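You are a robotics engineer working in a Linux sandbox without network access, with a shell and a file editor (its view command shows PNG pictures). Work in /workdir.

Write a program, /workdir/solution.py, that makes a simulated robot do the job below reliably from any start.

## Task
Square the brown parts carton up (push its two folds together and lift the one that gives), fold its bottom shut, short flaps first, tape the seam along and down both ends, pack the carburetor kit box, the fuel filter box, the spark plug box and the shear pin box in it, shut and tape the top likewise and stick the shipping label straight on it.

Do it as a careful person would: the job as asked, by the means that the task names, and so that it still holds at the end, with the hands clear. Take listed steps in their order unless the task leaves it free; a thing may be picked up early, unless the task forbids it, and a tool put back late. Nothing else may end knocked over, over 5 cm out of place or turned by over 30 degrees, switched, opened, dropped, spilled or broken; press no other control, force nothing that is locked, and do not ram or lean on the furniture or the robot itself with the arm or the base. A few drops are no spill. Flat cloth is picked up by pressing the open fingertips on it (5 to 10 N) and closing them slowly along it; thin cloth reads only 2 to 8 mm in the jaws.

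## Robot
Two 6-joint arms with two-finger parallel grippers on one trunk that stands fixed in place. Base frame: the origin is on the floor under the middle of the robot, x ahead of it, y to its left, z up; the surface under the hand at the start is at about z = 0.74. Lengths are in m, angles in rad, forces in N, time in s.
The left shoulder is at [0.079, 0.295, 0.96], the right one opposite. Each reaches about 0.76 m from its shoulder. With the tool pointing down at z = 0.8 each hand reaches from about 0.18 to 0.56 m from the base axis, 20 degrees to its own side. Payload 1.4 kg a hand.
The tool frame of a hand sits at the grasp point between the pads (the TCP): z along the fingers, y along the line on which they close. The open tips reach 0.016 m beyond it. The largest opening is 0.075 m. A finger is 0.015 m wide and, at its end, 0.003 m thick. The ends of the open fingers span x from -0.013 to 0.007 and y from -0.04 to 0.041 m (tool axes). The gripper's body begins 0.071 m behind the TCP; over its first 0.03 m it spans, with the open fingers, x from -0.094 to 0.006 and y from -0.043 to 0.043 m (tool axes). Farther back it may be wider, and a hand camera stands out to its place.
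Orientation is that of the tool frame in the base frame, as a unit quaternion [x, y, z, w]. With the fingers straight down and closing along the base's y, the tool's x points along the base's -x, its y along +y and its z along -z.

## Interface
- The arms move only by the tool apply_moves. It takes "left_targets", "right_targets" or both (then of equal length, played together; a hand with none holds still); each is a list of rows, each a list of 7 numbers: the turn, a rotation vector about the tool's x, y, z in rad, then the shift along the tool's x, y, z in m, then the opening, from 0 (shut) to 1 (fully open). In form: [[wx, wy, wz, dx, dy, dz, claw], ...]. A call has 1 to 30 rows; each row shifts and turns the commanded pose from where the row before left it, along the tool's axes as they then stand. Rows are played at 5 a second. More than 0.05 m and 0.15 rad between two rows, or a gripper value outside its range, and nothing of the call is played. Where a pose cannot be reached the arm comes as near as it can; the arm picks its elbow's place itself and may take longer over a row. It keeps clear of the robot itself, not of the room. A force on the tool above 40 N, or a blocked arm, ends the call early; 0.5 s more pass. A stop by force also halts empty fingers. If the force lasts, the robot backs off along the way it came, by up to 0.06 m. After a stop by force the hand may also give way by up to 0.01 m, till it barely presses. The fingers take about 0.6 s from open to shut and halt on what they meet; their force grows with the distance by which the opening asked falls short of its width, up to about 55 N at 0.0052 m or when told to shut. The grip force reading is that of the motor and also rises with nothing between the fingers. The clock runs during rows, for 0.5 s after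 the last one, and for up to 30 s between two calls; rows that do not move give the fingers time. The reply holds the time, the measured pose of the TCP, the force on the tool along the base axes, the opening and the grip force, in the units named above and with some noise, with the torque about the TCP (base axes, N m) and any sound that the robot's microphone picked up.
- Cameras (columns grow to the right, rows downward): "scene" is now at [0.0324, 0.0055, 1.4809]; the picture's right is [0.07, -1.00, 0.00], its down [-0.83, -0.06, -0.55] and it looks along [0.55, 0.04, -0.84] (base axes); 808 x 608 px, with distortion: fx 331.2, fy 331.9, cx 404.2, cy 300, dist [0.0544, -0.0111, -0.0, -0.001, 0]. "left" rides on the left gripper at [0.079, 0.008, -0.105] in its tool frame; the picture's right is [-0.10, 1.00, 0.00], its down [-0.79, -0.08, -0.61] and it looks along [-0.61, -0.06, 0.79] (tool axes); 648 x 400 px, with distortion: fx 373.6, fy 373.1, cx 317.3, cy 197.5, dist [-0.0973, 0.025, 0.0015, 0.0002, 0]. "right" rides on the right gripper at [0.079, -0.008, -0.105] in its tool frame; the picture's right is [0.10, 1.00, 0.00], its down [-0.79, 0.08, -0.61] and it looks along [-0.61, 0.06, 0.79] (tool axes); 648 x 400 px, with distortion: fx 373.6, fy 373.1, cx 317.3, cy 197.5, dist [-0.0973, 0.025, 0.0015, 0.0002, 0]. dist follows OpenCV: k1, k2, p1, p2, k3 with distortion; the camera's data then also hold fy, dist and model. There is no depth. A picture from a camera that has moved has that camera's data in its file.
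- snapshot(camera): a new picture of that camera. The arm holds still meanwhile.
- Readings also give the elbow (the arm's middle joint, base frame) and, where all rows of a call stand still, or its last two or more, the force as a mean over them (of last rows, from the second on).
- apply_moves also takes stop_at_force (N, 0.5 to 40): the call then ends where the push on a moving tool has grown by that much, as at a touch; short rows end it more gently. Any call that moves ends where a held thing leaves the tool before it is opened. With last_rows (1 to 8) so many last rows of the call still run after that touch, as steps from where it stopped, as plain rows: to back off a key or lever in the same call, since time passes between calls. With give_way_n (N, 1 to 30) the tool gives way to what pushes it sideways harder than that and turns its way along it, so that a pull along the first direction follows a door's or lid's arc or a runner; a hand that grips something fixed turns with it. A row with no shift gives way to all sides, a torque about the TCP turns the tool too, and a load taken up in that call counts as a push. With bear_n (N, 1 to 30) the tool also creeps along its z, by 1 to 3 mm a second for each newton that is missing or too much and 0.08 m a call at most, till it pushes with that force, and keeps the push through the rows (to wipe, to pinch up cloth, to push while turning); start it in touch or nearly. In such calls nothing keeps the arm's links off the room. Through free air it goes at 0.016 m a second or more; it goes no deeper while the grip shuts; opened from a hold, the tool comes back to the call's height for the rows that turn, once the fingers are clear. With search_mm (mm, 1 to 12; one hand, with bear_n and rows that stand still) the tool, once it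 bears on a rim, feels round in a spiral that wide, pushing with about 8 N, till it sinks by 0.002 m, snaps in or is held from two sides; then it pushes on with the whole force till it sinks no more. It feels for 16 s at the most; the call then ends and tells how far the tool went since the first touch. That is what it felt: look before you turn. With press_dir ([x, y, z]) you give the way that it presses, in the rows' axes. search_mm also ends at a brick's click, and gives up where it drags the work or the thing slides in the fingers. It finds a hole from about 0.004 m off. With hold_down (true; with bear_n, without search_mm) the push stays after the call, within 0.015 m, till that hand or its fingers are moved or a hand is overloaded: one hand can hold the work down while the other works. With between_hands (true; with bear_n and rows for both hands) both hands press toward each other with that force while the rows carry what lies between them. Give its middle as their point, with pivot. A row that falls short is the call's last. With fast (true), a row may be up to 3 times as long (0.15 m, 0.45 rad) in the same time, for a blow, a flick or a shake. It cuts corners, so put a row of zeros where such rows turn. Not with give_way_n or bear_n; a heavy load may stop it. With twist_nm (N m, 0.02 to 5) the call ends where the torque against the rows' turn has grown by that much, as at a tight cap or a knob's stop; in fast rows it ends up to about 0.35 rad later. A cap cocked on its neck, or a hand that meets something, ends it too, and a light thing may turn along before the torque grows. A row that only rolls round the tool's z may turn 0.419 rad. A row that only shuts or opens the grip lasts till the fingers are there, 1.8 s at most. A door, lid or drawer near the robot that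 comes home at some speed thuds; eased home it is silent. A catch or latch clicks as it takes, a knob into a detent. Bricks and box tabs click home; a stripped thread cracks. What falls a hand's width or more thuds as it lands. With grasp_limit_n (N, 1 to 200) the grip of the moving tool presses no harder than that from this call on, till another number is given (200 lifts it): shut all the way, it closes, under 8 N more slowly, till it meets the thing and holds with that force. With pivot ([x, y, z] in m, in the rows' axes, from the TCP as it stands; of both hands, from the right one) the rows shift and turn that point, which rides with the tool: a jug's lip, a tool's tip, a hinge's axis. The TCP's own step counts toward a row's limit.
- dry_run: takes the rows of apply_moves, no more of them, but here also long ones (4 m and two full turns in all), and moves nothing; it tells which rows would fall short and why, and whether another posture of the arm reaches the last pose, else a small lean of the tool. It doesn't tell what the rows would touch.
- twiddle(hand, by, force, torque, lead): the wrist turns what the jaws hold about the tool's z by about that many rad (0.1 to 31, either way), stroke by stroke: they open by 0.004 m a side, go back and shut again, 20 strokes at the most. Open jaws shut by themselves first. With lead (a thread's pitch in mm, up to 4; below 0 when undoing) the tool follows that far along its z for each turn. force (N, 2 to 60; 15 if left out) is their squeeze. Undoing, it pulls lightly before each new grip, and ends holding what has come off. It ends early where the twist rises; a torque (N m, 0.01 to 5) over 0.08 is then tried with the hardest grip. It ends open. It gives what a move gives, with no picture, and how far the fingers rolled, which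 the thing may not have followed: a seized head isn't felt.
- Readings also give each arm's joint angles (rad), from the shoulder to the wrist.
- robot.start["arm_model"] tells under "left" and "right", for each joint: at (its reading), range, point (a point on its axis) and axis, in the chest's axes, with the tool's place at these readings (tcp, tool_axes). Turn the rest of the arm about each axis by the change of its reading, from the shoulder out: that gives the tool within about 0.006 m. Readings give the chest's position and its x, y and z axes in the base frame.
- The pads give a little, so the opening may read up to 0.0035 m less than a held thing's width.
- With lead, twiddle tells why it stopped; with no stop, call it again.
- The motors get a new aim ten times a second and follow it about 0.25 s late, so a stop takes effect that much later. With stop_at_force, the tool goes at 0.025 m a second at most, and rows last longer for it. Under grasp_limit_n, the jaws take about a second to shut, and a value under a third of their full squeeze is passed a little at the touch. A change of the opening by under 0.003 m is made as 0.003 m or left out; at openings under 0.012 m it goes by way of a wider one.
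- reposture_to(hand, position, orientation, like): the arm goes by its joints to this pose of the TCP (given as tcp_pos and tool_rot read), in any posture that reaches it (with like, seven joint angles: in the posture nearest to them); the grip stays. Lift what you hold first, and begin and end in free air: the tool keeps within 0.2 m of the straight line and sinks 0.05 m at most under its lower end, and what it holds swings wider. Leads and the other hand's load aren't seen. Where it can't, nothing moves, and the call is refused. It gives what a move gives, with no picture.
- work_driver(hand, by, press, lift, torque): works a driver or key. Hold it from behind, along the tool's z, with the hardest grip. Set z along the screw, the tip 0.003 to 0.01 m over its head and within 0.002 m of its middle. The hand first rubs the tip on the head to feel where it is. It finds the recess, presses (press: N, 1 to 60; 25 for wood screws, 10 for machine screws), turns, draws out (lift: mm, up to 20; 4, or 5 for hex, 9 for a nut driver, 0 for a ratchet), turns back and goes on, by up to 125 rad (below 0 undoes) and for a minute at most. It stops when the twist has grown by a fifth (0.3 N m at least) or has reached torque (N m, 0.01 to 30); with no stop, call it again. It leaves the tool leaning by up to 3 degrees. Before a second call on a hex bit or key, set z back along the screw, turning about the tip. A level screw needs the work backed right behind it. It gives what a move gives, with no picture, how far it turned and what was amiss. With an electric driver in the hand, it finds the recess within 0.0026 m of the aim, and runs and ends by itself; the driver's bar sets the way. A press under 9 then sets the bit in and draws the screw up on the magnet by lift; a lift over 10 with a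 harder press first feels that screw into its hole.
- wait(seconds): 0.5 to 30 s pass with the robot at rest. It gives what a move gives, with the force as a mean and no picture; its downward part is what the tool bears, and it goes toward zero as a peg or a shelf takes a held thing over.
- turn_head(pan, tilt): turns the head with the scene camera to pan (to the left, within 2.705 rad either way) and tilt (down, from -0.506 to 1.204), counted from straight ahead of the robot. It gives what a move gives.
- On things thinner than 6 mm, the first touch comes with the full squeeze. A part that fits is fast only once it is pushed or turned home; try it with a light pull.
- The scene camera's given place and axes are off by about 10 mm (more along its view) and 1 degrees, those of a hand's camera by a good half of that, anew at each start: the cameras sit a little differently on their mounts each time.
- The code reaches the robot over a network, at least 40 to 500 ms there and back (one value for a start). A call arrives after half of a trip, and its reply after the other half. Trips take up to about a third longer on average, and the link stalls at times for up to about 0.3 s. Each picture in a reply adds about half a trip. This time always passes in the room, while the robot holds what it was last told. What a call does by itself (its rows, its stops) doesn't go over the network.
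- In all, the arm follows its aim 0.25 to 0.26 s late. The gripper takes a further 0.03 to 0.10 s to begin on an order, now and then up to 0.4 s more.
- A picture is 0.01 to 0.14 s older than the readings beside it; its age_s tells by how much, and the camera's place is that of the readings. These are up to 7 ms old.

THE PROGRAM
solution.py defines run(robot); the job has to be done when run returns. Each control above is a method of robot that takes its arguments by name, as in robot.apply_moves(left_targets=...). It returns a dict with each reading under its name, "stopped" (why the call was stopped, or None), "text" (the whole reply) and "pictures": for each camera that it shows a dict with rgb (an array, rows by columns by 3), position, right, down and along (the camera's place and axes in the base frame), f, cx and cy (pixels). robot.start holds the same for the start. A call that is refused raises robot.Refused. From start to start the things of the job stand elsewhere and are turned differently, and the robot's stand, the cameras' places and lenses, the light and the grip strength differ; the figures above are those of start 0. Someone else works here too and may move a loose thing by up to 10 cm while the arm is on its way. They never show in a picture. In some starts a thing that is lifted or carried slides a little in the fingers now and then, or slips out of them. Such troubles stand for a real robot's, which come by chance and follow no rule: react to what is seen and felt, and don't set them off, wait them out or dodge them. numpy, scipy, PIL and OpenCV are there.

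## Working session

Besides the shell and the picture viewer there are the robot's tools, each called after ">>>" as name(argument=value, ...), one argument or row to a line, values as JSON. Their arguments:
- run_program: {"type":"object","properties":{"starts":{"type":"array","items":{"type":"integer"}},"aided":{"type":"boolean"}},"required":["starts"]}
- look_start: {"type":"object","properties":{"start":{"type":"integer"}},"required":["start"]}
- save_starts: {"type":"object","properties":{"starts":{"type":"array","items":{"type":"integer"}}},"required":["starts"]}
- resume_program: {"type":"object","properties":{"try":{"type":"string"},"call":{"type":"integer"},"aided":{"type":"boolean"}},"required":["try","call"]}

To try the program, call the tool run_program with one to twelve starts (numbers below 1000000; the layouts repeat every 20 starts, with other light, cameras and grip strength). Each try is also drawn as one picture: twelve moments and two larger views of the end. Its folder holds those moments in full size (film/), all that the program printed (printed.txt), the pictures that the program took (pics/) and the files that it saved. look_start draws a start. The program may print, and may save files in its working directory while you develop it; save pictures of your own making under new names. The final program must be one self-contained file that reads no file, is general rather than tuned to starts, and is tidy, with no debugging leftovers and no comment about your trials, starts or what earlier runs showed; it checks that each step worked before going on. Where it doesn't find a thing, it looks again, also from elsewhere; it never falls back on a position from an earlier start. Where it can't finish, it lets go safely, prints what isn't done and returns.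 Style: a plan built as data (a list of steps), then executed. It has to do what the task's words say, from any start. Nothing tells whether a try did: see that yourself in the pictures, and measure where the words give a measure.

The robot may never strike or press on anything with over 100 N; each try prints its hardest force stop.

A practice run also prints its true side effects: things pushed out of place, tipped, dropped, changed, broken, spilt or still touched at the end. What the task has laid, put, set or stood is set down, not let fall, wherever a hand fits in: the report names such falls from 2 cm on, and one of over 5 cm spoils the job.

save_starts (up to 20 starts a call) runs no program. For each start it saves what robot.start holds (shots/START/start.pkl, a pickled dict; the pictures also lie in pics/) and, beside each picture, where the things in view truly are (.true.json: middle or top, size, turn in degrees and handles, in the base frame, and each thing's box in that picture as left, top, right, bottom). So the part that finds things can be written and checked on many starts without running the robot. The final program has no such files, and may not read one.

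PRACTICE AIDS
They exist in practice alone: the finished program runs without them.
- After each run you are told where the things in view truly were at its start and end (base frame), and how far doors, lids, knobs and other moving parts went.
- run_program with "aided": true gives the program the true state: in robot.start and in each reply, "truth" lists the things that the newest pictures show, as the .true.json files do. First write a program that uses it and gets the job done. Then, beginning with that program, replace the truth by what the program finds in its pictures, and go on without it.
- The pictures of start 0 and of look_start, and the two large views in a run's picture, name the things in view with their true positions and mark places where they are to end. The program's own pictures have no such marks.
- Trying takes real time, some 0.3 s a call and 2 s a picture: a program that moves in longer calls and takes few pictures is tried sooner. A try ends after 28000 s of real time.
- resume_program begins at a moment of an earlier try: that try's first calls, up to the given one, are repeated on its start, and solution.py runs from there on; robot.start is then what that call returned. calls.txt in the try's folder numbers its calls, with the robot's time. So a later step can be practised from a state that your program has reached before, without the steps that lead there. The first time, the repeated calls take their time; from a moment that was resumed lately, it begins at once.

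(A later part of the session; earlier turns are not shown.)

View /workdir/pics/a.png

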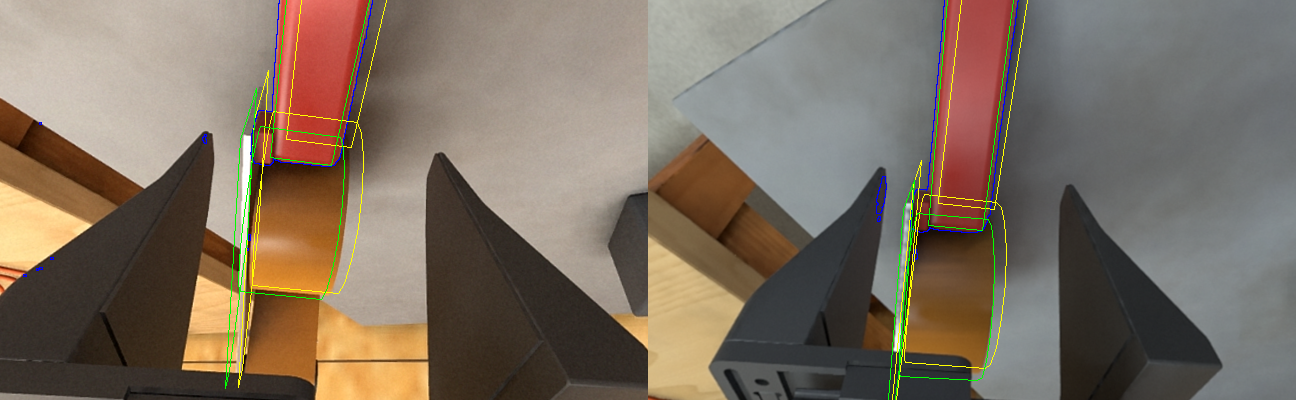

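```bash
cd /workdir && cp solution.py dev/stub_upset.py && cat solution.py && wc -l src/*.py && cat src/66_tape.py
```

```text
import sys; sys.path.insert(0,'/workdir/dev')
import harness as H, upset
def run(robot): H.run(robot,plan=upset.plan(),strict=True)
   153 src/10_geometry.py
   205 src/20_arm.py
   180 src/30_camera.py
   187 src/40_body.py
   572 src/50_things.py
   153 src/60_job.py
   262 src/62_square.py
   201 src/64_flaps.py
   399 src/66_tape.py
    95 src/68_turn.py
   293 src/70_pack.py
   184 src/72_label.py
   118 src/90_plan.py
  3002 total
# ---------------------------------------------------------------------------------------------
# The tape gun
# ---------------------------------------------------------------------------------------------

@dataclass
class GunGrip:
    """A grip on the gun's handle: the fingertips' place and the hand's axes, in the gun's axes."""
    tip: np.ndarray
    turn: np.ndarray

    def own(self, point):
        """A point of the gun in the tool frame."""
        return (point - self.tip) @ self.turn + TIP

    def drooped(self, angle):
        """The grip after the gun's head has sunk by this angle about the fingertips."""
        return replace(self, turn=spin(Y, -angle) @ self.turn)

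    def goal(self, roller, axes, grip=0, **more):
        return Goal(roller, axes @ self.turn, grip, at=self.own(Gun.ROLLER), **more)

    def lying(self, gun, rise=0., grip=0, **more):
        return self.goal(gun.point(Gun.ROLLER) + Z * rise, gun.axes, grip, **more)

    def ease(self, arm, gun, blocks=(), grip=1):
        return min(arm.comfort(self.lying(gun, rise, grip), blocks) for rise in (0, .07))

    def load(self):
        balls = np.r_[ball_row(-.05 * X, .05 * X, .016, 5), ball_row(vec(.18, -.02, 0), Gun.ROLLER, .024, 3),
                      [[*(Gun.ROLL + .03 * level(angle)), .028] for angle in range(0, 360, 60)]]
        return Load(np.c_[self.own(balls[:, :3]), balls[:, 3]], Gun.WEIGHT, self.own(Gun.BALANCE))


# The gun can be reached as it lies only with the first grip, and can tape only with the second.
TURNING_GRIP = GunGrip(vec(0, 0, -.022), tool(0, 0))
TAPING_GRIP = GunGrip(vec(.046, 0, -.022), tool(0, 8, 180))
# For each heel of a fallen gun: the heel at which it is let go, and the one to which it then sinks.
RIGHTING = {-90: (-30, 0), 90: (35, 0), 180: (-104, -90)}


def see_gun(job):
    """Correct the gun's place by the right hand's camera."""
    body, gun = job.body, job.gun
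    body.wait(.5)
    seen = replace(gun)
    fit = seen.refine(body.look(body.right))
    note('gun seen', (seen.place - gun.place) @ spin(Z, gun.bearing), float(seen.bearing - gun.bearing), round(fit.cover * 100), round(fit.spill * 100))  #DEV
    if fit.cover - fit.spill < .65 or size(seen.place - gun.place) > .045 or abs(seen.bearing - gun.bearing) > 15:
        job.doubt(gun)
    else:
        gun.place, gun.bearing = seen.place, seen.bearing


def held_red(body):
    """The pixels of the right hand's camera that show the gun's red parts."""
    view = body.look(body.right)
    redness = balanced(view)[..., 1:].prod(2) * (tinted(view, PALE_RED) > 0)
    return redness > .4 * np.percentile(redness, 99)


def grip_gun(job, hold):
    """Take the gun by its handle and lift it off the table."""
    body, gun, right = job.body, job.gun, job.body.right
    sighted = replace(gun)
    job.travel(right, hold.lying(gun, .07, 1))
    see_gun(job)
    body.go(right, hold.lying(gun, .055, 1), hold.lying(gun, .03, 1))
    body.go(right, hold.lying(gun, 0, 1), step=.012)
    body.set_grip(right, 0, grasp_limit_n=200)
    if not .015 < right.opening < .027 + .008 * abs(sin(gun.heel)):
        raise Trouble('the handle of the tape gun is not between the fingers')
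    before = held_red(body)
    right.load, right.put_back = hold.load(), partial(lay_gun, job, hold, replace(gun))
    if job.gun_home is None:
        job.gun_home, job.gun_sighted = replace(gun), sighted
    body.go(right, hold.lying(gun, .01), hold.lying(gun, .045), right.ease(hold.lying(gun, .11)), step=.015)
    after = held_red(body)
    note('gun', DEV.gun_error(right, hold), round(100 * (before & after).sum() / (before | after).sum()))  #DEV
    if (before & after).sum() < .8 * (before | after).sum():
        raise Trouble('the tape gun has turned in the fingers')


def lay_gun(job, hold, spot):
    """Lay the gun down at a spot and take the hand away."""
    body, right = job.body, job.body.right
    body.travel(right, hold.lying(spot, .11), job.blocks(job.gun))
    body.go(right, hold.lying(spot, .045), step=.015)
    body.go(right, hold.lying(spot, .01), hold.lying(spot, -.002, bearing_load=False), step=.008)
    here = right.here()
    body.look()  #DEV
    out = here.shifted(-here.turn[:, 2] * .05)
    body.release(right, .62 if spot.heel else .8)
    job.gun = replace(spot)
    body.go(right, out, right.ease(out.shifted(Z * .04)), step=.02)
    job.park(right)


def turning_spot(job):
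    """A free spot near its own where the gun, turned crosswise, can be taken with either grip."""
    home, right = job.gun_home, job.body.right
    blocks = job.blocks(job.gun) + [upright(job.poses['working'][0], 0, .3, .36, .01)]
    spots = []
    for ahead in np.arange(-.14, .03, .02):
        for aside in np.arange(-.16, .05, .02):
            for bearing in home.bearing + np.arange(-150, -70, 10):
                roll = home.point(Gun.ROLL + vec(ahead, aside, 0))
                spots.append(Gun(roll - spin(Z, bearing) @ Gun.ROLL, bearing))

    def merit(spot):
        room = min(job.table.inset(np.array([spot.place, spot.middle])) - .02,
                   *(spot.block().floor_gap(block) for block in blocks))
        if room < 0:
            return room - 1
        reach = min(hold.ease(right, spot, blocks) for hold in (TURNING_GRIP, TAPING_GRIP))
        return min(reach, 10 * room, .3) - .3 * size(spot.middle - home.middle)

    return max(spots, key=merit)


def overhand_grips(job, gun):
    """The grips from above on a gun that lies like this, each with its ease."""
    level_axes = Gun.resting(gun.heel)[0].T
    tip = .02 * X - level_axes[:, 2] * min(.022, gun.point(.02 * X)[2] - TABLE - .006)
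    blocks = job.blocks(job.gun) + [Block(gun.middle, gun.axes, vec(.04, .05, .025))]
    holds = [GunGrip(tip, level_axes @ tool(0, *way)) for way in ((0, 0), (20, 0), (40, 0), (10, 180), (25, 180))]
    return [(min(.2, hold.ease(job.body.right, gun, blocks)), hold) for hold in holds]


def righting(job):
    """A grip on the fallen gun, and a pose from which it sinks onto the side that is next toward the right one."""
    right, blocks, holds = job.body.right, job.blocks(job.gun), overhand_grips(job, job.gun)
    heel, settled = RIGHTING[job.gun.heel]
    best = -1, None, None
    for x, y, bearing in product(np.arange(.22, .55, .04), np.arange(-.55, -.12, .04), range(-180, 180, 15)):
        spot, after = Gun(vec(x, y), bearing, heel), Gun(vec(x, y), bearing, settled)
        room = min(job.table.inset(spot.point(np.array([-.06 * X, Gun.ROLL]))) - .03,
                   *(replace(spot, heel=0).block().floor_gap(block) - .02 for block in blocks))
        for ease, hold in holds:
            ease = min(ease, 10 * room)
            ease = min(ease, hold.ease(right, spot, blocks, .62)) if ease > best[0] else ease
            ease = min(ease, easiest(overhand_grips(job, after))[0]) if ease > best[0] else ease
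            best = easiest([best, (ease, hold, spot)])
    note('righting', job.gun.heel, best[0], best[2].place, best[2].bearing, [round(ease, 2) for ease, _ in holds])  #DEV
    if best[0] < -.05:
        raise Trouble('the fallen tape gun cannot be righted')
    return best[1:]


def find_gun(job):
    """Find the gun; if it has fallen onto an edge or its other side, right it."""
    for _ in range(4):
        job.find(job.gun)
        if not job.gun.heel:
            return
        hold, spot = righting(job)
        grip_gun(job, hold)
        lay_gun(job, hold, spot)
    raise Trouble('the tape gun does not come to lie as it should')


def carry_gun(job, spot):
    """Bring the gun to a spot; with the usual grip, unless it lies where another is much easier."""
    right, blocks = job.body.right, job.blocks(job.gun)
    holds = [(TURNING_GRIP.ease(right, job.gun, blocks) + .15, TURNING_GRIP), *overhand_grips(job, job.gun)]
    _, hold = easiest((min(ease, hold.ease(right, spot) + .15, .15), hold) for ease, hold in holds)
    grip_gun(job, hold)
    lay_gun(job, hold, spot)


def turn_gun(job):
    """Lay the gun so that it can be taken for taping, unless it lies so already."""
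    find_gun(job)
    if job.gun_spot is None:
        grip_gun(job, TURNING_GRIP)
        job.gun_spot = turning_spot(job)
        lay_gun(job, TURNING_GRIP, job.gun_spot)
    elif size(job.gun.middle - job.gun_spot.middle) > .05 or TAPING_GRIP.ease(job.body.right, job.gun) < 0:
        carry_gun(job, job.gun_spot)


def return_gun(job):
    find_gun(job)
    carry_gun(job, job.gun_home)
    job.find(job.gun)
    now, before = job.gun, job.gun_sighted
    if now.heel or size(now.block().middle - before.block().middle) > .032 or abs(now.bearing - before.bearing) > 15:
        raise Trouble('the tape gun is not back in its place')


class Taping:
    """One run of the gun's roller: up the far end, along the seam and down the near end.

    The roller's place is counted along, across and up from the middle of the carton's upper face.
    `lean` is how far the handle leans toward the robot. Tape is heard to rip off the roll wherever
    it takes, and to snap where it is cut.
    """
    END, RADIUS = Carton.LENGTH / 2 + Carton.BOARD, .013
    WALL, START, FINISH = END + RADIUS, -.049, -.052
    SIDESTEP = .006     # once it presses, the roller runs this much to the right of where it was seen

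    def __init__(self, job):
        self.job, self.body, self.carton = job, job.body, job.carton
        self.grip = TAPING_GRIP
        self.bias = vec(0, -.004, -.016)    # what the roller's place reads too much
        self.trim = NOTHING                 # added to the commands, to make up for the joints' friction
        self.hold = None                    # the left hand's goal
        self.body.sounds = []

    def roller(self):
        offset = self.body.right.point(self.grip.own(Gun.ROLLER)) - self.carton.point(0, 0, 0)
        return offset @ spin(Z, self.carton.bearing) - self.bias

    def touching(self, axis, value):
        """The roller touches the carton, so along this axis its place is known."""
        self.bias = self.bias + axis * (self.roller() @ axis - value)

    def goal(self, along, up, lean, ahead=0., down=0.):
        carton = self.carton
        return self.grip.goal(carton.point(*(self.bias + self.trim + (along, 0, up))),
                              spin(Z, carton.bearing) @ spin(Y, -lean) @ np.c_[-Z, X, -Y],
                              push=carton.along * ahead - Z * down)

    def roll(self, along, up, lean, ahead=0., down=0., step=.008):
        """Move the roller while it pushes; the left hand pushes back."""
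        free = vec(0, 1, down == 0)
        self.trim = self.trim * free
        goals = {self.body.right: [self.goal(along, up, lean, ahead, down)]}
        if self.hold:
            goals[self.body.left] = [replace(self.hold, push=self.hold.push - self.carton.along * ahead * .7)]
        self.body.move(goals, step=step)
        self.trim = (self.trim + (vec(0, 0, up) - self.roller()) * free * (0, .7, .5)).clip(-.02, .02)
        note('roller', self.roller(), DEV.true_roller(self), self.trim[1:])  #DEV

    def straddle(self):
        """The open left hand presses both long flaps shut, near the end that is taped last.

        Its fingers then close in toward the seam, where they have more leverage.
        """
        body, carton = self.body, self.carton
        press = Goal(carton.point(-.07, 0, 0), tool(carton.bearing, 38), 1)
        gaping = Z * .06 * cos(min(90, *carton.flaps[2:]))
        self.job.travel(body.left, press.shifted(Z * .09))
        body.go(body.left, press.shifted(gaping), press.shifted(.4 * gaping, push=-8 * Z),
                press.shifted(.2 * gaping, push=-11 * Z), step=.012)
        for grip in np.linspace(.9, .45, 6):
            centring = (300 * at_height(press.place - body.left.point(), 0)).clip(-2.5, 2.5)
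            body.go(body.left, *[replace(press, grip=grip, push=centring - 12 * Z)] * 2, step=.012)
        self.hold = replace(press, grip=grip, push=-12 * Z)
        note('straddle', (body.left.point() - press.place) @ spin(Z, carton.bearing))  #DEV
        seen, self.job.view = replace(carton, flaps=np.full(4, 90.)), body.look()
        if seen.find(self.job.view, clutter=self.job.clutter).quality > .85 and size(seen.place - carton.place) < .022:
            note('shifted', (seen.place - carton.place) @ spin(Z, carton.bearing), float(seen.bearing - carton.bearing))  #DEV
            carton.place, carton.bearing = seen.place, seen.bearing

    def sight(self):
        """Bring the gun behind the carton, and see from the head how it truly hangs in the fingers."""
        body, right, carton = self.body, self.body.right, self.carton
        body.travel(right, self.goal(self.WALL + .035, .05, 5), self.job.blocks(self.job.gun))
        body.wait(.5)
        view, background = body.look(), binary_dilation(tinted(self.job.view, PALE_GUN_COLOURS) > 0)
        evidence = np.maximum(tinted(view, RED), np.minimum(tinted(view, PALE_GUN_COLOURS), ~background))

        def shape(values):
            grip, shift = self.grip.drooped(values[0]), spin(Z, carton.bearing) @ (Y * values[1] - self.bias)
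            return [right.point(NOTHING) + shift + grip.own(solid) @ right.turn().T
                    for solid in (Gun.HANDLE, Gun.REEL, Gun.LOOSE_TAPE)]

        fit = Fit(view, evidence, shape, [(droop, 0) for droop in (0, -6, 6, 12, 20)], (3, .006), hidden(view))
        droop, aside = fit.values
        note('sight', float(droop), float(aside), round(fit.cover * 100), round(fit.spill * 100), round(fit.seen * 100), self.roller(), DEV.true_roller(self))  #DEV
        if abs(droop) > 13 or abs(aside) > .025:
            raise Trouble('the tape gun has turned in the fingers')
        self.grip = self.grip.drooped(droop)
        self.bias = self.bias - Y * (aside - self.SIDESTEP)

    def meet_far_end(self, up):
        self.roll(self.WALL + .03, up + .008, 2, step=.02)
        for along in np.arange(self.WALL + .005, self.WALL - .07, -.012):
            self.roll(along, up, 2)
            if self.roller()[0] - along > .016:
                return True
        return False

    def start(self):
        """Press the roller against the far end till the tape takes there; returns the force that it took.

        If the roller is too low, the gun's frame meets the carton's edge first.
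        """
        for up in (self.START, self.START + .012):
            if self.meet_far_end(up):
                for force, rise in zip((7, 7, 7.5, 8, 8.5), np.linspace(.004, .012, 5)):
                    self.touching(X, self.WALL)
                    self.roll(self.WALL, up + rise, 2, -force)
                    if self.body.sounds[-1:] == ['rip']:
                        self.body.sounds = []
                        return force
        self.roll(self.WALL + .035, up, 2)
        self.roll(self.WALL + .035, .06, 5, step=.02)
        raise Trouble('the tape does not take on the far end')

    def far_end(self, force):
        self.touching(X, self.WALL)
        up = self.roller()[2]
        while self.roller()[0] > self.WALL - .02:
            up += .01 if up < -.02 else .005
            if up > .045:
                raise Trouble('the roller does not get over the far edge of the carton')
            push = np.interp(self.roller()[2], (-.013, -.005), (force, 3))
            self.roll(self.WALL, up, np.interp(up, (-.03, .03), (2, 10)), -push)
        if 'rip' not in self.body.sounds:
            raise Trouble('the tape does not run up the far end')
        if self.roller()[0] < .07:      # it has sprung so far that the tape would get a gap
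            self.roll(.09, self.RADIUS + .01, 10)
        self.roll(min(self.roller()[0], .095), self.RADIUS, 12, 0, 7)
        if abs(self.roller()[2] - self.RADIUS) > .018:
            raise Trouble('the roller is not on top of the carton')
        self.touching(Z, self.RADIUS)
        note('bias', self.bias)  #DEV

    def seam(self):
        body, carton = self.body, self.carton
        for along in (.07, .045, .02):
            if along < self.roller()[0]:
                self.roll(along, self.RADIUS, 13, -1, 7)
        here, self.hold = body.left.here(), None
        body.go(body.left, here, *[here.shifted(spin(Z, carton.bearing) @ step) for step in (
            vec(-.02, 0, .015), vec(-.05, 0, .03), vec(-.06, .05, .05), vec(-.03, .18, .06))], step=.015)
        for along, lean in ((-.01, 14), (-.04, 19), (-.065, 32), (-.085, 48)):
            self.roll(along, self.RADIUS, lean, -1, 7)

    def near_edge(self):
        """The left hand braces the carton while the roller drops over its near edge."""
        body, carton = self.body, self.carton
        brace = Goal(carton.point(.045, .022, 0), tool(carton.bearing - 42, 29, -30), 0)
        body.go(body.left, body.left.ease(brace.shifted(carton.across * .08 + Z * .07)), brace.shifted(Z * .025))
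        self.hold = replace(brace, push=-9 * Z)
        body.go(body.left, brace, self.hold, step=.012)
        self.bias = self.bias - .003 * Y
        self.roll(-.095, self.RADIUS, 48, 0, 6)
        self.touching(Z, self.RADIUS)
        along = self.roller()[0]
        while self.roller()[2] > self.RADIUS - .006 and along > -.17:
            along -= .005
            self.roll(along, self.RADIUS, 48, 0, np.interp(along, (-.118, -.106), (3.5, 6)))
        for _ in range(4):
            self.roll(min(-self.WALL, self.roller()[0]), -.018, 48)
            if self.roller()[2] < -.013:
                return
        raise Trouble('the roller does not get down over the near edge of the carton')

    def near_end(self):
        """Roll down the near end, and bring the blade in to cut the tape."""
        body, rips = self.body, self.body.sounds.count('rip')
        for up, lean, force in ((-.018, 48, 3), *((up, 48, 7) for up in (-.018, -.03, -.042, self.FINISH)),
                                *((self.FINISH, lean, 5) for lean in (40, 32, 24))):
            if 'snap' not in body.sounds:
                self.roll(-self.WALL, up, lean, force)
        depth = self.roller()[2]
        self.roll(-self.WALL - .03, -.045, 30)
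        here, self.hold = body.left.here(), None
        body.go(body.left, here, body.left.ease(here.shifted(self.carton.across * .06 + Z * .06)), step=.02)
        self.job.park(body.left)
        self.roll(-self.WALL - .035, .06, 22, step=.02)
        if body.sounds.count('rip') == rips or depth > -.035:
            raise Trouble('the tape does not run in one piece down the near end')


def take_gun(job):
    keep_in_place(job, 'working', .018, (-3, 8))
    find_gun(job)
    grip_gun(job, TAPING_GRIP)


def tape(job):
    run = Taping(job)
    run.straddle()
    run.sight()
    run.far_end(run.start())
    job.body.look()  #DEV
    run.seam()
    job.body.look()  #DEV
    run.near_edge()
    run.near_end()
    job.body.look()  #DEV


def put_gun(job):
    if job.body.right.load:
        lay_gun(job, TAPING_GRIP, job.gun_spot)
    else:       # it has slipped from the fingers
        turn_gun(job)


def check_tape(job):
    carton = job.see_carton([90] * 4)
    if not carton.shows_tape(job.view, np.linspace(-.085, .085, 10), carton.point(0, 0, -.003)[2]).all():
        raise Trouble('the tape does not run all along the seam')
```

```bash
cd /workdir && cat dev/upset.py && cat src/90_plan.py && grep -n "class Gun" -A230 src/50_things.py
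```

```text
"""practice only: put the gun on an edge or its other side, so that righting can be tried"""
import harness as H, core as C
def upset(job,heel,settled):
    job.find(job.gun); now=job.gun.heel; old=dict(C.RIGHTING); C.RIGHTING[now]=(heel,settled)
    try: hold,spot=C.righting(job)
    finally: C.RIGHTING.clear(); C.RIGHTING.update(old)
    C.grip_gun(job,hold); C.lay_gun(job,hold,spot); job.body.look()
S=C.Step
def plan(): return [C.PLAN[0],C.PLAN[8],S('upset gun -90',upset,(-76,-90)),S('right gun',C.turn_gun),S('upset gun +90',upset,(76,90)),S('right gun',C.turn_gun),
  S('upset gun -90',upset,(-76,-90)),S('upset gun 180',upset,(-150,180)),S('right gun',C.turn_gun),C.PLAN[29]]
# ---------------------------------------------------------------------------------------------
# The plan
# ---------------------------------------------------------------------------------------------

@dataclass
class Step:
    """After trouble in a step, the job is taken up again `back` steps earlier.

    If a step cannot be done, the job ends there, unless the later steps do not need it.
    """
    what: str
    do: callable
    arguments: tuple = ()
    back: int = 0
    needed: bool = True


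def shutting(end, *bends):
    return [Step(f'fold the short {end} flaps', fold_short_flaps, (bends,)),
            Step(f'fold the long {end} flaps', fold_long_flaps, back=1)]


def taping(end):
    return [Step(f'turn the tape gun round for the {end}', turn_gun),
            Step(f'take the tape gun for the {end}', take_gun, back=1),
            Step(f'tape the {end}', tape, back=2),
            Step('lay the tape gun down', put_gun, needed=False),
            Step(f'check the {end} tape', check_tape, back=4)]


PLAN = [
    Step('look round', survey),
    Step('move the boxes out of the way', clear_work_area),
    Step('raise a flap of the flat carton', raise_flap),
    Step('take the carton by that flap', pinch_flap, back=1),
    Step('square the carton', unfold, back=2),
    Step('stand it bottom up', stand_up, back=3),
    *shutting('bottom', 140, 140),
    *taping('bottom'),
    Step('bring the carton to the middle', shift_carton, ('turning',)),
    Step('tip it on its end', quarter_turn, (1,)),
    Step('tip it upright', quarter_turn, (2,)),
    Step('bring it back for packing', shift_carton, ('working',)),
    Step('spread the near top flap', spread_near_flap),
    *[Step(f'pack the {box.name}', pack, (number,)) for number, box in enumerate(boxes())],
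    *shutting('top', 128, 138),
    *taping('top'),
    Step('put the tape gun back', return_gun, needed=False),
    Step('turn the carton for the label', shift_carton, ('labelling',)),
    Step('take the label', take_label),
    Step('lay the label on the carton', lay_label, back=1),
    Step('press the label on', press_label),
]
ATTEMPTS = 5
TROUBLES = (Trouble, ValueError, IndexError, cv2.error)     # the last three come of pictures that make no sense


def withdraw(job, arm):
    """Stop pushing and lift a hand off the work."""
    if arm.load and arm.opening < .01:
        arm.load = arm.put_back = None
    here = arm.here()
    lifted = [arm.ease(here.shifted(Z * rise), .1) for rise in (.03, .08)]
    job.body.go(arm, here, *[goal for goal in lifted if leeway(goal.joints(arm.side)) > 0], step=.02)
    job.body.reset_aim(arm)


def set_aside(job, arm):
    if arm.put_back:
        arm.put_back()
    job.park(arm)


def let_go(job):
    """Set down what the hands hold and take them out of the way; tells whether that worked."""
    for _ in range(ATTEMPTS):
        troubles = []
        for action in (withdraw, set_aside):
            for arm in sorted(job.body.arms, key=lambda arm: bool(arm.put_back)):
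                try:
                    action(job, arm)
                except TROUBLES as trouble:
                    troubles.append(trouble)
                    print(f'While letting go: {trouble}.')
        if not troubles:
            return True
    return False


def carry_out(job, number, troubles):
    """Do a step; returns the number of the next one, or None if the job cannot go on."""
    step = PLAN[number]
    try:
        step.do(job, *step.arguments)
        return number + 1
    except TROUBLES as trouble:
        print(f'Trying to {step.what}: {trouble}.')
        DEV.trouble(trouble)  #DEV
    troubles[number] += 1
    if let_go(job):
        if troubles[number] < ATTEMPTS:
            return number - step.back
        if not step.needed:
            print(f'Not done: {step.what}.')
            return number + 1
    if job.label_grip:
        job.body.right.put_back = partial(return_label, job)
        let_go(job)
    print('Not done:', '; '.join(step.what for step in PLAN[number:]) + '.')
    return None


def run(robot):
    job, troubles, number = Job(Body(robot)), Counter(), 0
    while number is not None and number < len(PLAN):
        number = carry_out(job, number, troubles)
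    if number is not None:
        print('The carton is packed, taped and labelled.')
250:class Gun:
251-    """The tape gun. Its own axes: x from the handle's middle to the roller, z up as it should lie.
252-
253-    After a fall it may be heeled about its handle: onto an edge, or onto its other side.
254-    """
255-    place: np.ndarray = None
256-    bearing: float = 0.
257-    heel: float = 0.
258-    name = 'tape gun'
259-    ROLL = vec(.1244, .024, 0)
260-    ROLLER = vec(.231, -.032, 0)
261-    BALANCE, WEIGHT = vec(.11, .01, 0), 4.5
262-    HANDLE = Block(NOTHING, np.eye(3), vec(.06, .011, .015)).corners()
263-    REEL = ROLL + [level(angle) * .054 + Z * z for angle in range(0, 360, 20) for z in (-.025, .025)]
264-    HUB = ROLL + [level(angle) * .038 + Z * .026 for angle in range(0, 360, 20)]
265-    LOOSE_TAPE = np.array([(x, y, z) for x, y in ((.15, .05), (.243, -.032), (.231, -.044)) for z in (-.024, .024)])
266-    PLATE = np.c_[[(.05, -.015), (.05, .043), (.17, .043), (.245, -.025), (.237, -.042)], np.full(5, -.029)]
267-
268-    @classmethod
269-    @cache
270-    def resting(cls, heel):
271-        """Its axes at bearing 0 and the height of its handle, as it rests on the table at this heel."""
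272-        corners = np.r_[cls.HANDLE, cls.REEL, cls.LOOSE_TAPE, cls.PLATE]
273-        axes = max((spin(Y, -pitch) @ spin(X, heel) for pitch in range(25)),
274-                   key=lambda axes: ((corners - cls.BALANCE) @ axes[2]).min())
275-        return axes, TABLE - (corners @ axes[2]).min()
276-
277-    @property
278-    def axes(self):
279-        return spin(Z, self.bearing) @ self.resting(self.heel)[0]
280-
281-    def point(self, own):
282-        return at_height(self.place, self.resting(self.heel)[1]) + own @ self.axes.T
283-
284-    @property
285-    def middle(self):
286-        return self.point(self.ROLL)
287-
288-    def block(self):
289-        return Block(self.point(vec(.093, .017, .001)), self.axes, vec(.307, .125, .06) / 2)
290-
291-    def posed(self, values):
292-        """The gun with this x and y of its roll and this bearing."""
293-        turned = replace(self, place=NOTHING, bearing=nearest(values[2], -50))
294-        return replace(turned, place=at_height(values - turned.middle, TABLE))
295-
296-    @staticmethod
297-    def evidence(view):
298-        return tinted(view, GUN_COLOURS)
299-
300-    def shape(self, values, solids=(HANDLE, REEL)):
301-        return [*map(self.posed(values).point, solids)]
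302-
303-    def adopt(self, fit):
304-        vars(self).update(vars(self.posed(fit.values)))
305-        return fit
306-
307-    def likeness(self, view, unknown):
308-        """How well the red within its outline agrees with its handle and with the hub's side that shows."""
309-        side = np.sign((view.place - self.middle) @ self.axes[:, 2])
310-        handle, reel, hub, plate = (filled(view, [self.point(solid)])
311-                                    for solid in (self.HANDLE, self.REEL, self.HUB * (1, 1, side), self.PLATE))
312-        known = ~unknown & ~(plate & (side < 0))
313-        expected, red = (handle | hub)[known], ((tinted(view, PALE_RED) > 0) & (handle | reel))[known]
314-        return (expected & red).sum() / max(1, (expected | red).sum())
315-
316-    def fallen_fits(self, view, unknown):
317-        """Fit it at its heel to each red patch that may be its handle."""
318-        red = np.where(unknown, 0, tinted(view, PALE_RED))
319-        for patch in patches(red, 150):
320-            place = view.on_level(patch.mean(0), self.resting(self.heel)[1])[0]
321-            if within_reach(place):
322-                starts = [(*Gun(place, bearing, self.heel).middle[:2], bearing) for bearing in range(0, 360, 6)]
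323-                evidence = np.maximum(red, .4 * tinted(view, PALE_GUN_COLOURS))
324-                yield Fit(view, evidence, self.shape, starts, (.008, .008, 4), unknown)
325-
326-    def find(self, view, blocks=()):
327-        """Find it as it should lie or, failing that, as it may have fallen."""
328-        unknown = hidden(view, blocks)
329-        fit = search(view, self.evidence(view), Gun().shape, TABLE + .03, range(0, 360, 4), unknown, thickest, .7)
330-        fits = [(fit, 0)] if fit else []
331-        if not fit or Gun().posed(fit.values).likeness(view, unknown) < .8:
332-            fits += [(fit, heel) for heel in (0, -90, 90, 180) for fit in Gun(heel=heel).fallen_fits(view, unknown)]
333-        rated = [(Gun(heel=heel).posed(fit.values).likeness(view, unknown), fit, heel)
334-                 for fit, heel in fits if fit.seen > .6 and fit.cover > .5]
335-        note('likeness', [(heel, round(100 * like), round(100 * fit.cover), round(100 * fit.spill)) for like, fit, heel in rated])  #DEV
336-        likeness, fit, heel = max(rated, key=lambda each: each[0], default=(0, None, 0))
337-        if likeness < .75:
338-            return None
339-        self.heel = heel
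340-        return self.adopt(fit)
341-
342-    def refine(self, view):
343-        """Fit it again from close by, where glare spares only the red of its handle and hub."""
344-        starts = [vec(*self.middle[:2] + shift, self.bearing) for shift in product((0, -.02, .02), repeat=2)]
345-        shape = partial(self.shape, solids=(self.HANDLE,) if self.heel else (self.HANDLE, self.HUB))
346-        return self.adopt(Fit(view, tinted(view, PALE_RED), shape, starts, (.008, .008, 4), hidden(view)))
347-
348-
349-@dataclass(eq=False)
350-class Label:
351-    """The label, lying level. The bearing points away from the end that overhangs its feeder."""
352-    place: np.ndarray = None
353-    bearing: float = 0.
354-    height: float = TABLE + .075
355-    laid: bool = False
356-    name = 'shipping label'
357-    LENGTH, WIDTH = .114, .076
358-
359-    def block(self, values=None):
360-        x, y, bearing = (*self.place[:2], self.bearing) if values is None else values
361-        return upright((x, y), bearing, self.LENGTH, self.WIDTH, 0, self.height)
362-
363-    def shape(self, values):
364-        return [self.block(values).corners()]
365-
366-    def feeder(self):
367-        return upright(self.place + level(self.bearing) * .026, self.bearing, .125, .125, .075)
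368-
369-    @staticmethod
370-    def evidence(view):
371-        _, saturation, brightness = cv2.split(balanced(view))
372-        white = np.minimum((brightness - 1.35) / .25, (.25 - saturation) / .05).clip(-1, 1)
373-        return without_holes(white) if view.side else without_lettering(view, white)
374-
375-    def find(self, view, blocks=()):
376-        far = self.place is not None and ~covered(view, [self.block().grown(.12)])
377-        fit = search(view, self.evidence(view), self.shape, self.height, range(0, 180, 15), hidden(view, blocks) | far)
378-        if fit:
379-            self.place = at_height(fit.values, self.height)
380-            self.bearing = nearest(fit.values[2], heading(self.place) / 2, 180)
381-        return fit
382-
383-    def refine(self, view, by_size=False):
384-        """Fit it again, near where it is thought to be. From close by, its size can also tell its height."""
385-        ray = unit(at_height(self.place, self.height) - view.place) * by_size
386-        fit = Fit(view, self.evidence(view), lambda values: [self.block(values[:3]).corners() + ray * values[3]],
387-                  [(*self.place[:2], self.bearing, 0)], (.008, .008, 5, .02), hidden(view))
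388-        self.place, self.bearing = at_height(fit.values, self.height) + ray * fit.values[3], fit.values[2]
389-        self.height = self.place[2]
390-        return fit
391-
392-
393-@dataclass(eq=False)
394-class FlatCarton:
395-    """The folded carton. The bearing points from its bottom flaps to its top flaps."""
396-    place: np.ndarray = None
397-    bearing: float = 0.
398-    name = 'flat carton'
399-
400-    def block(self, values=None):
401-        x, y, bearing = (*self.place[:2], self.bearing) if values is None else values
402-        return upright((x, y), bearing, .256, .361, .009)
403-
404-    @property
405-    def middle(self):
406-        return self.place
407-
408-    def point(self, ahead, left, up):
409-        return self.place + spin(Z, self.bearing) @ vec(ahead, left, up)
410-
411-    def way_to(self, spot):
412-        return size(spot.place - self.place) + abs(spot.bearing - self.bearing) / 500
413-
414-    def toward(self, spot, share):
415-        """Part way to a spot. It turns late, when it is clear of its old neighbours."""
416-        return FlatCarton(self.place + (spot.place - self.place) * share,
417-                          self.bearing + (spot.bearing - self.bearing) * share ** 2)
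418-
419-    @staticmethod
420-    def evidence(view):
421-        return cv2.morphologyEx(np.minimum(tinted(view, BROWN), -Gun.evidence(view)), cv2.MORPH_CLOSE, np.ones((5, 5)))
422-
423-    def find(self, view, blocks=()):
424-        fit = search(view, self.evidence(view), lambda values: [self.block(values).corners()], TABLE + .009,
425-                     range(-90, 90, 6), hidden(view, blocks))
426-        if fit:
427-            self.place, self.bearing = at_height(fit.values, TABLE), nearest(fit.values[2], 0, 180)
428-        return fit
429-
430-
431-@dataclass(eq=False)
432-class Carton:
433-    """The squared carton. The bearing runs along its seam, away from the robot.
434-
435-    `flaps` are the angles of the near, far, left and right flap of the end that is being shut:
436-    0 is in line with the wall, 90 is shut. `quarters` counts the quarter turns from bottom up.
437-    """
438-    place: np.ndarray
439-    bearing: float
440-    flaps: np.ndarray
441-    quarters: int = 0
442-    shear: float = 0.
443-    name = 'carton'
444-    LENGTH, WIDTH, HEIGHT, FLAP, BOARD = .21, .15, .106, .075, .0037
445-
446-    @property
447-    def along(self):
448-        return level(self.bearing)
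449-
450-    @property
451-    def across(self):
452-        return level(self.bearing + 90)
453-
454-    @property
455-    def middle(self):
456-        return at_height(self.place, TABLE + (.129, .109, .0567)[self.quarters])
457-
458-    def point(self, along, across, up):
459-        """A point, counted from the middle of the shut upper face."""
460-        return self.middle + self.along * along + self.across * across + Z * (self.HEIGHT / 2 + self.BOARD + up)
461-
462-    def block(self):
463-        if self.quarters == 1:
464-            return upright(self.place - self.along * .036, self.bearing, .19, .165, .22)
465-        height = self.point(0, 0, self.FLAP * max(0, *map(cos, self.flaps)))[2] - TABLE
466-        near, far, left, right = (self.FLAP * sin(max(0, -angle)) for angle in self.flaps)
467-        return upright(self.place + (self.along * (far - near) + self.across * (left - right)) / 2, self.bearing,
468-                       .22 + near + far, .16 + left + right, height)
469-
470-    def faces(self, eye):
471-        """The floor, the walls and the flaps, in the order in which they cover each other."""
472-        length, width = X * (self.LENGTH + self.BOARD), level(90 + self.shear) * (self.WIDTH + self.BOARD)
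473-        rim = np.array([length * along + width * across + Z * self.HEIGHT
474-                        for along, across in ((-1, -1), (-1, 1), (1, 1), (1, -1))]) / 2
475-        drop, walls, flaps = Z * (.181 if self.quarters == 0 else .109), [], []
476-        for k, angle in zip((0, 2, 1, 3), self.flaps):
477-            a, b = rim[k], rim[(k + 1) % 4]
478-            walls.append([a - drop, b - drop, b, a])
479-            slot, rise = unit(b - a) * .002, Z * self.BOARD * (sin(angle) / 2 - (k % 2 == 0))
480-            a, b = a + slot + rise, b - slot + rise
```

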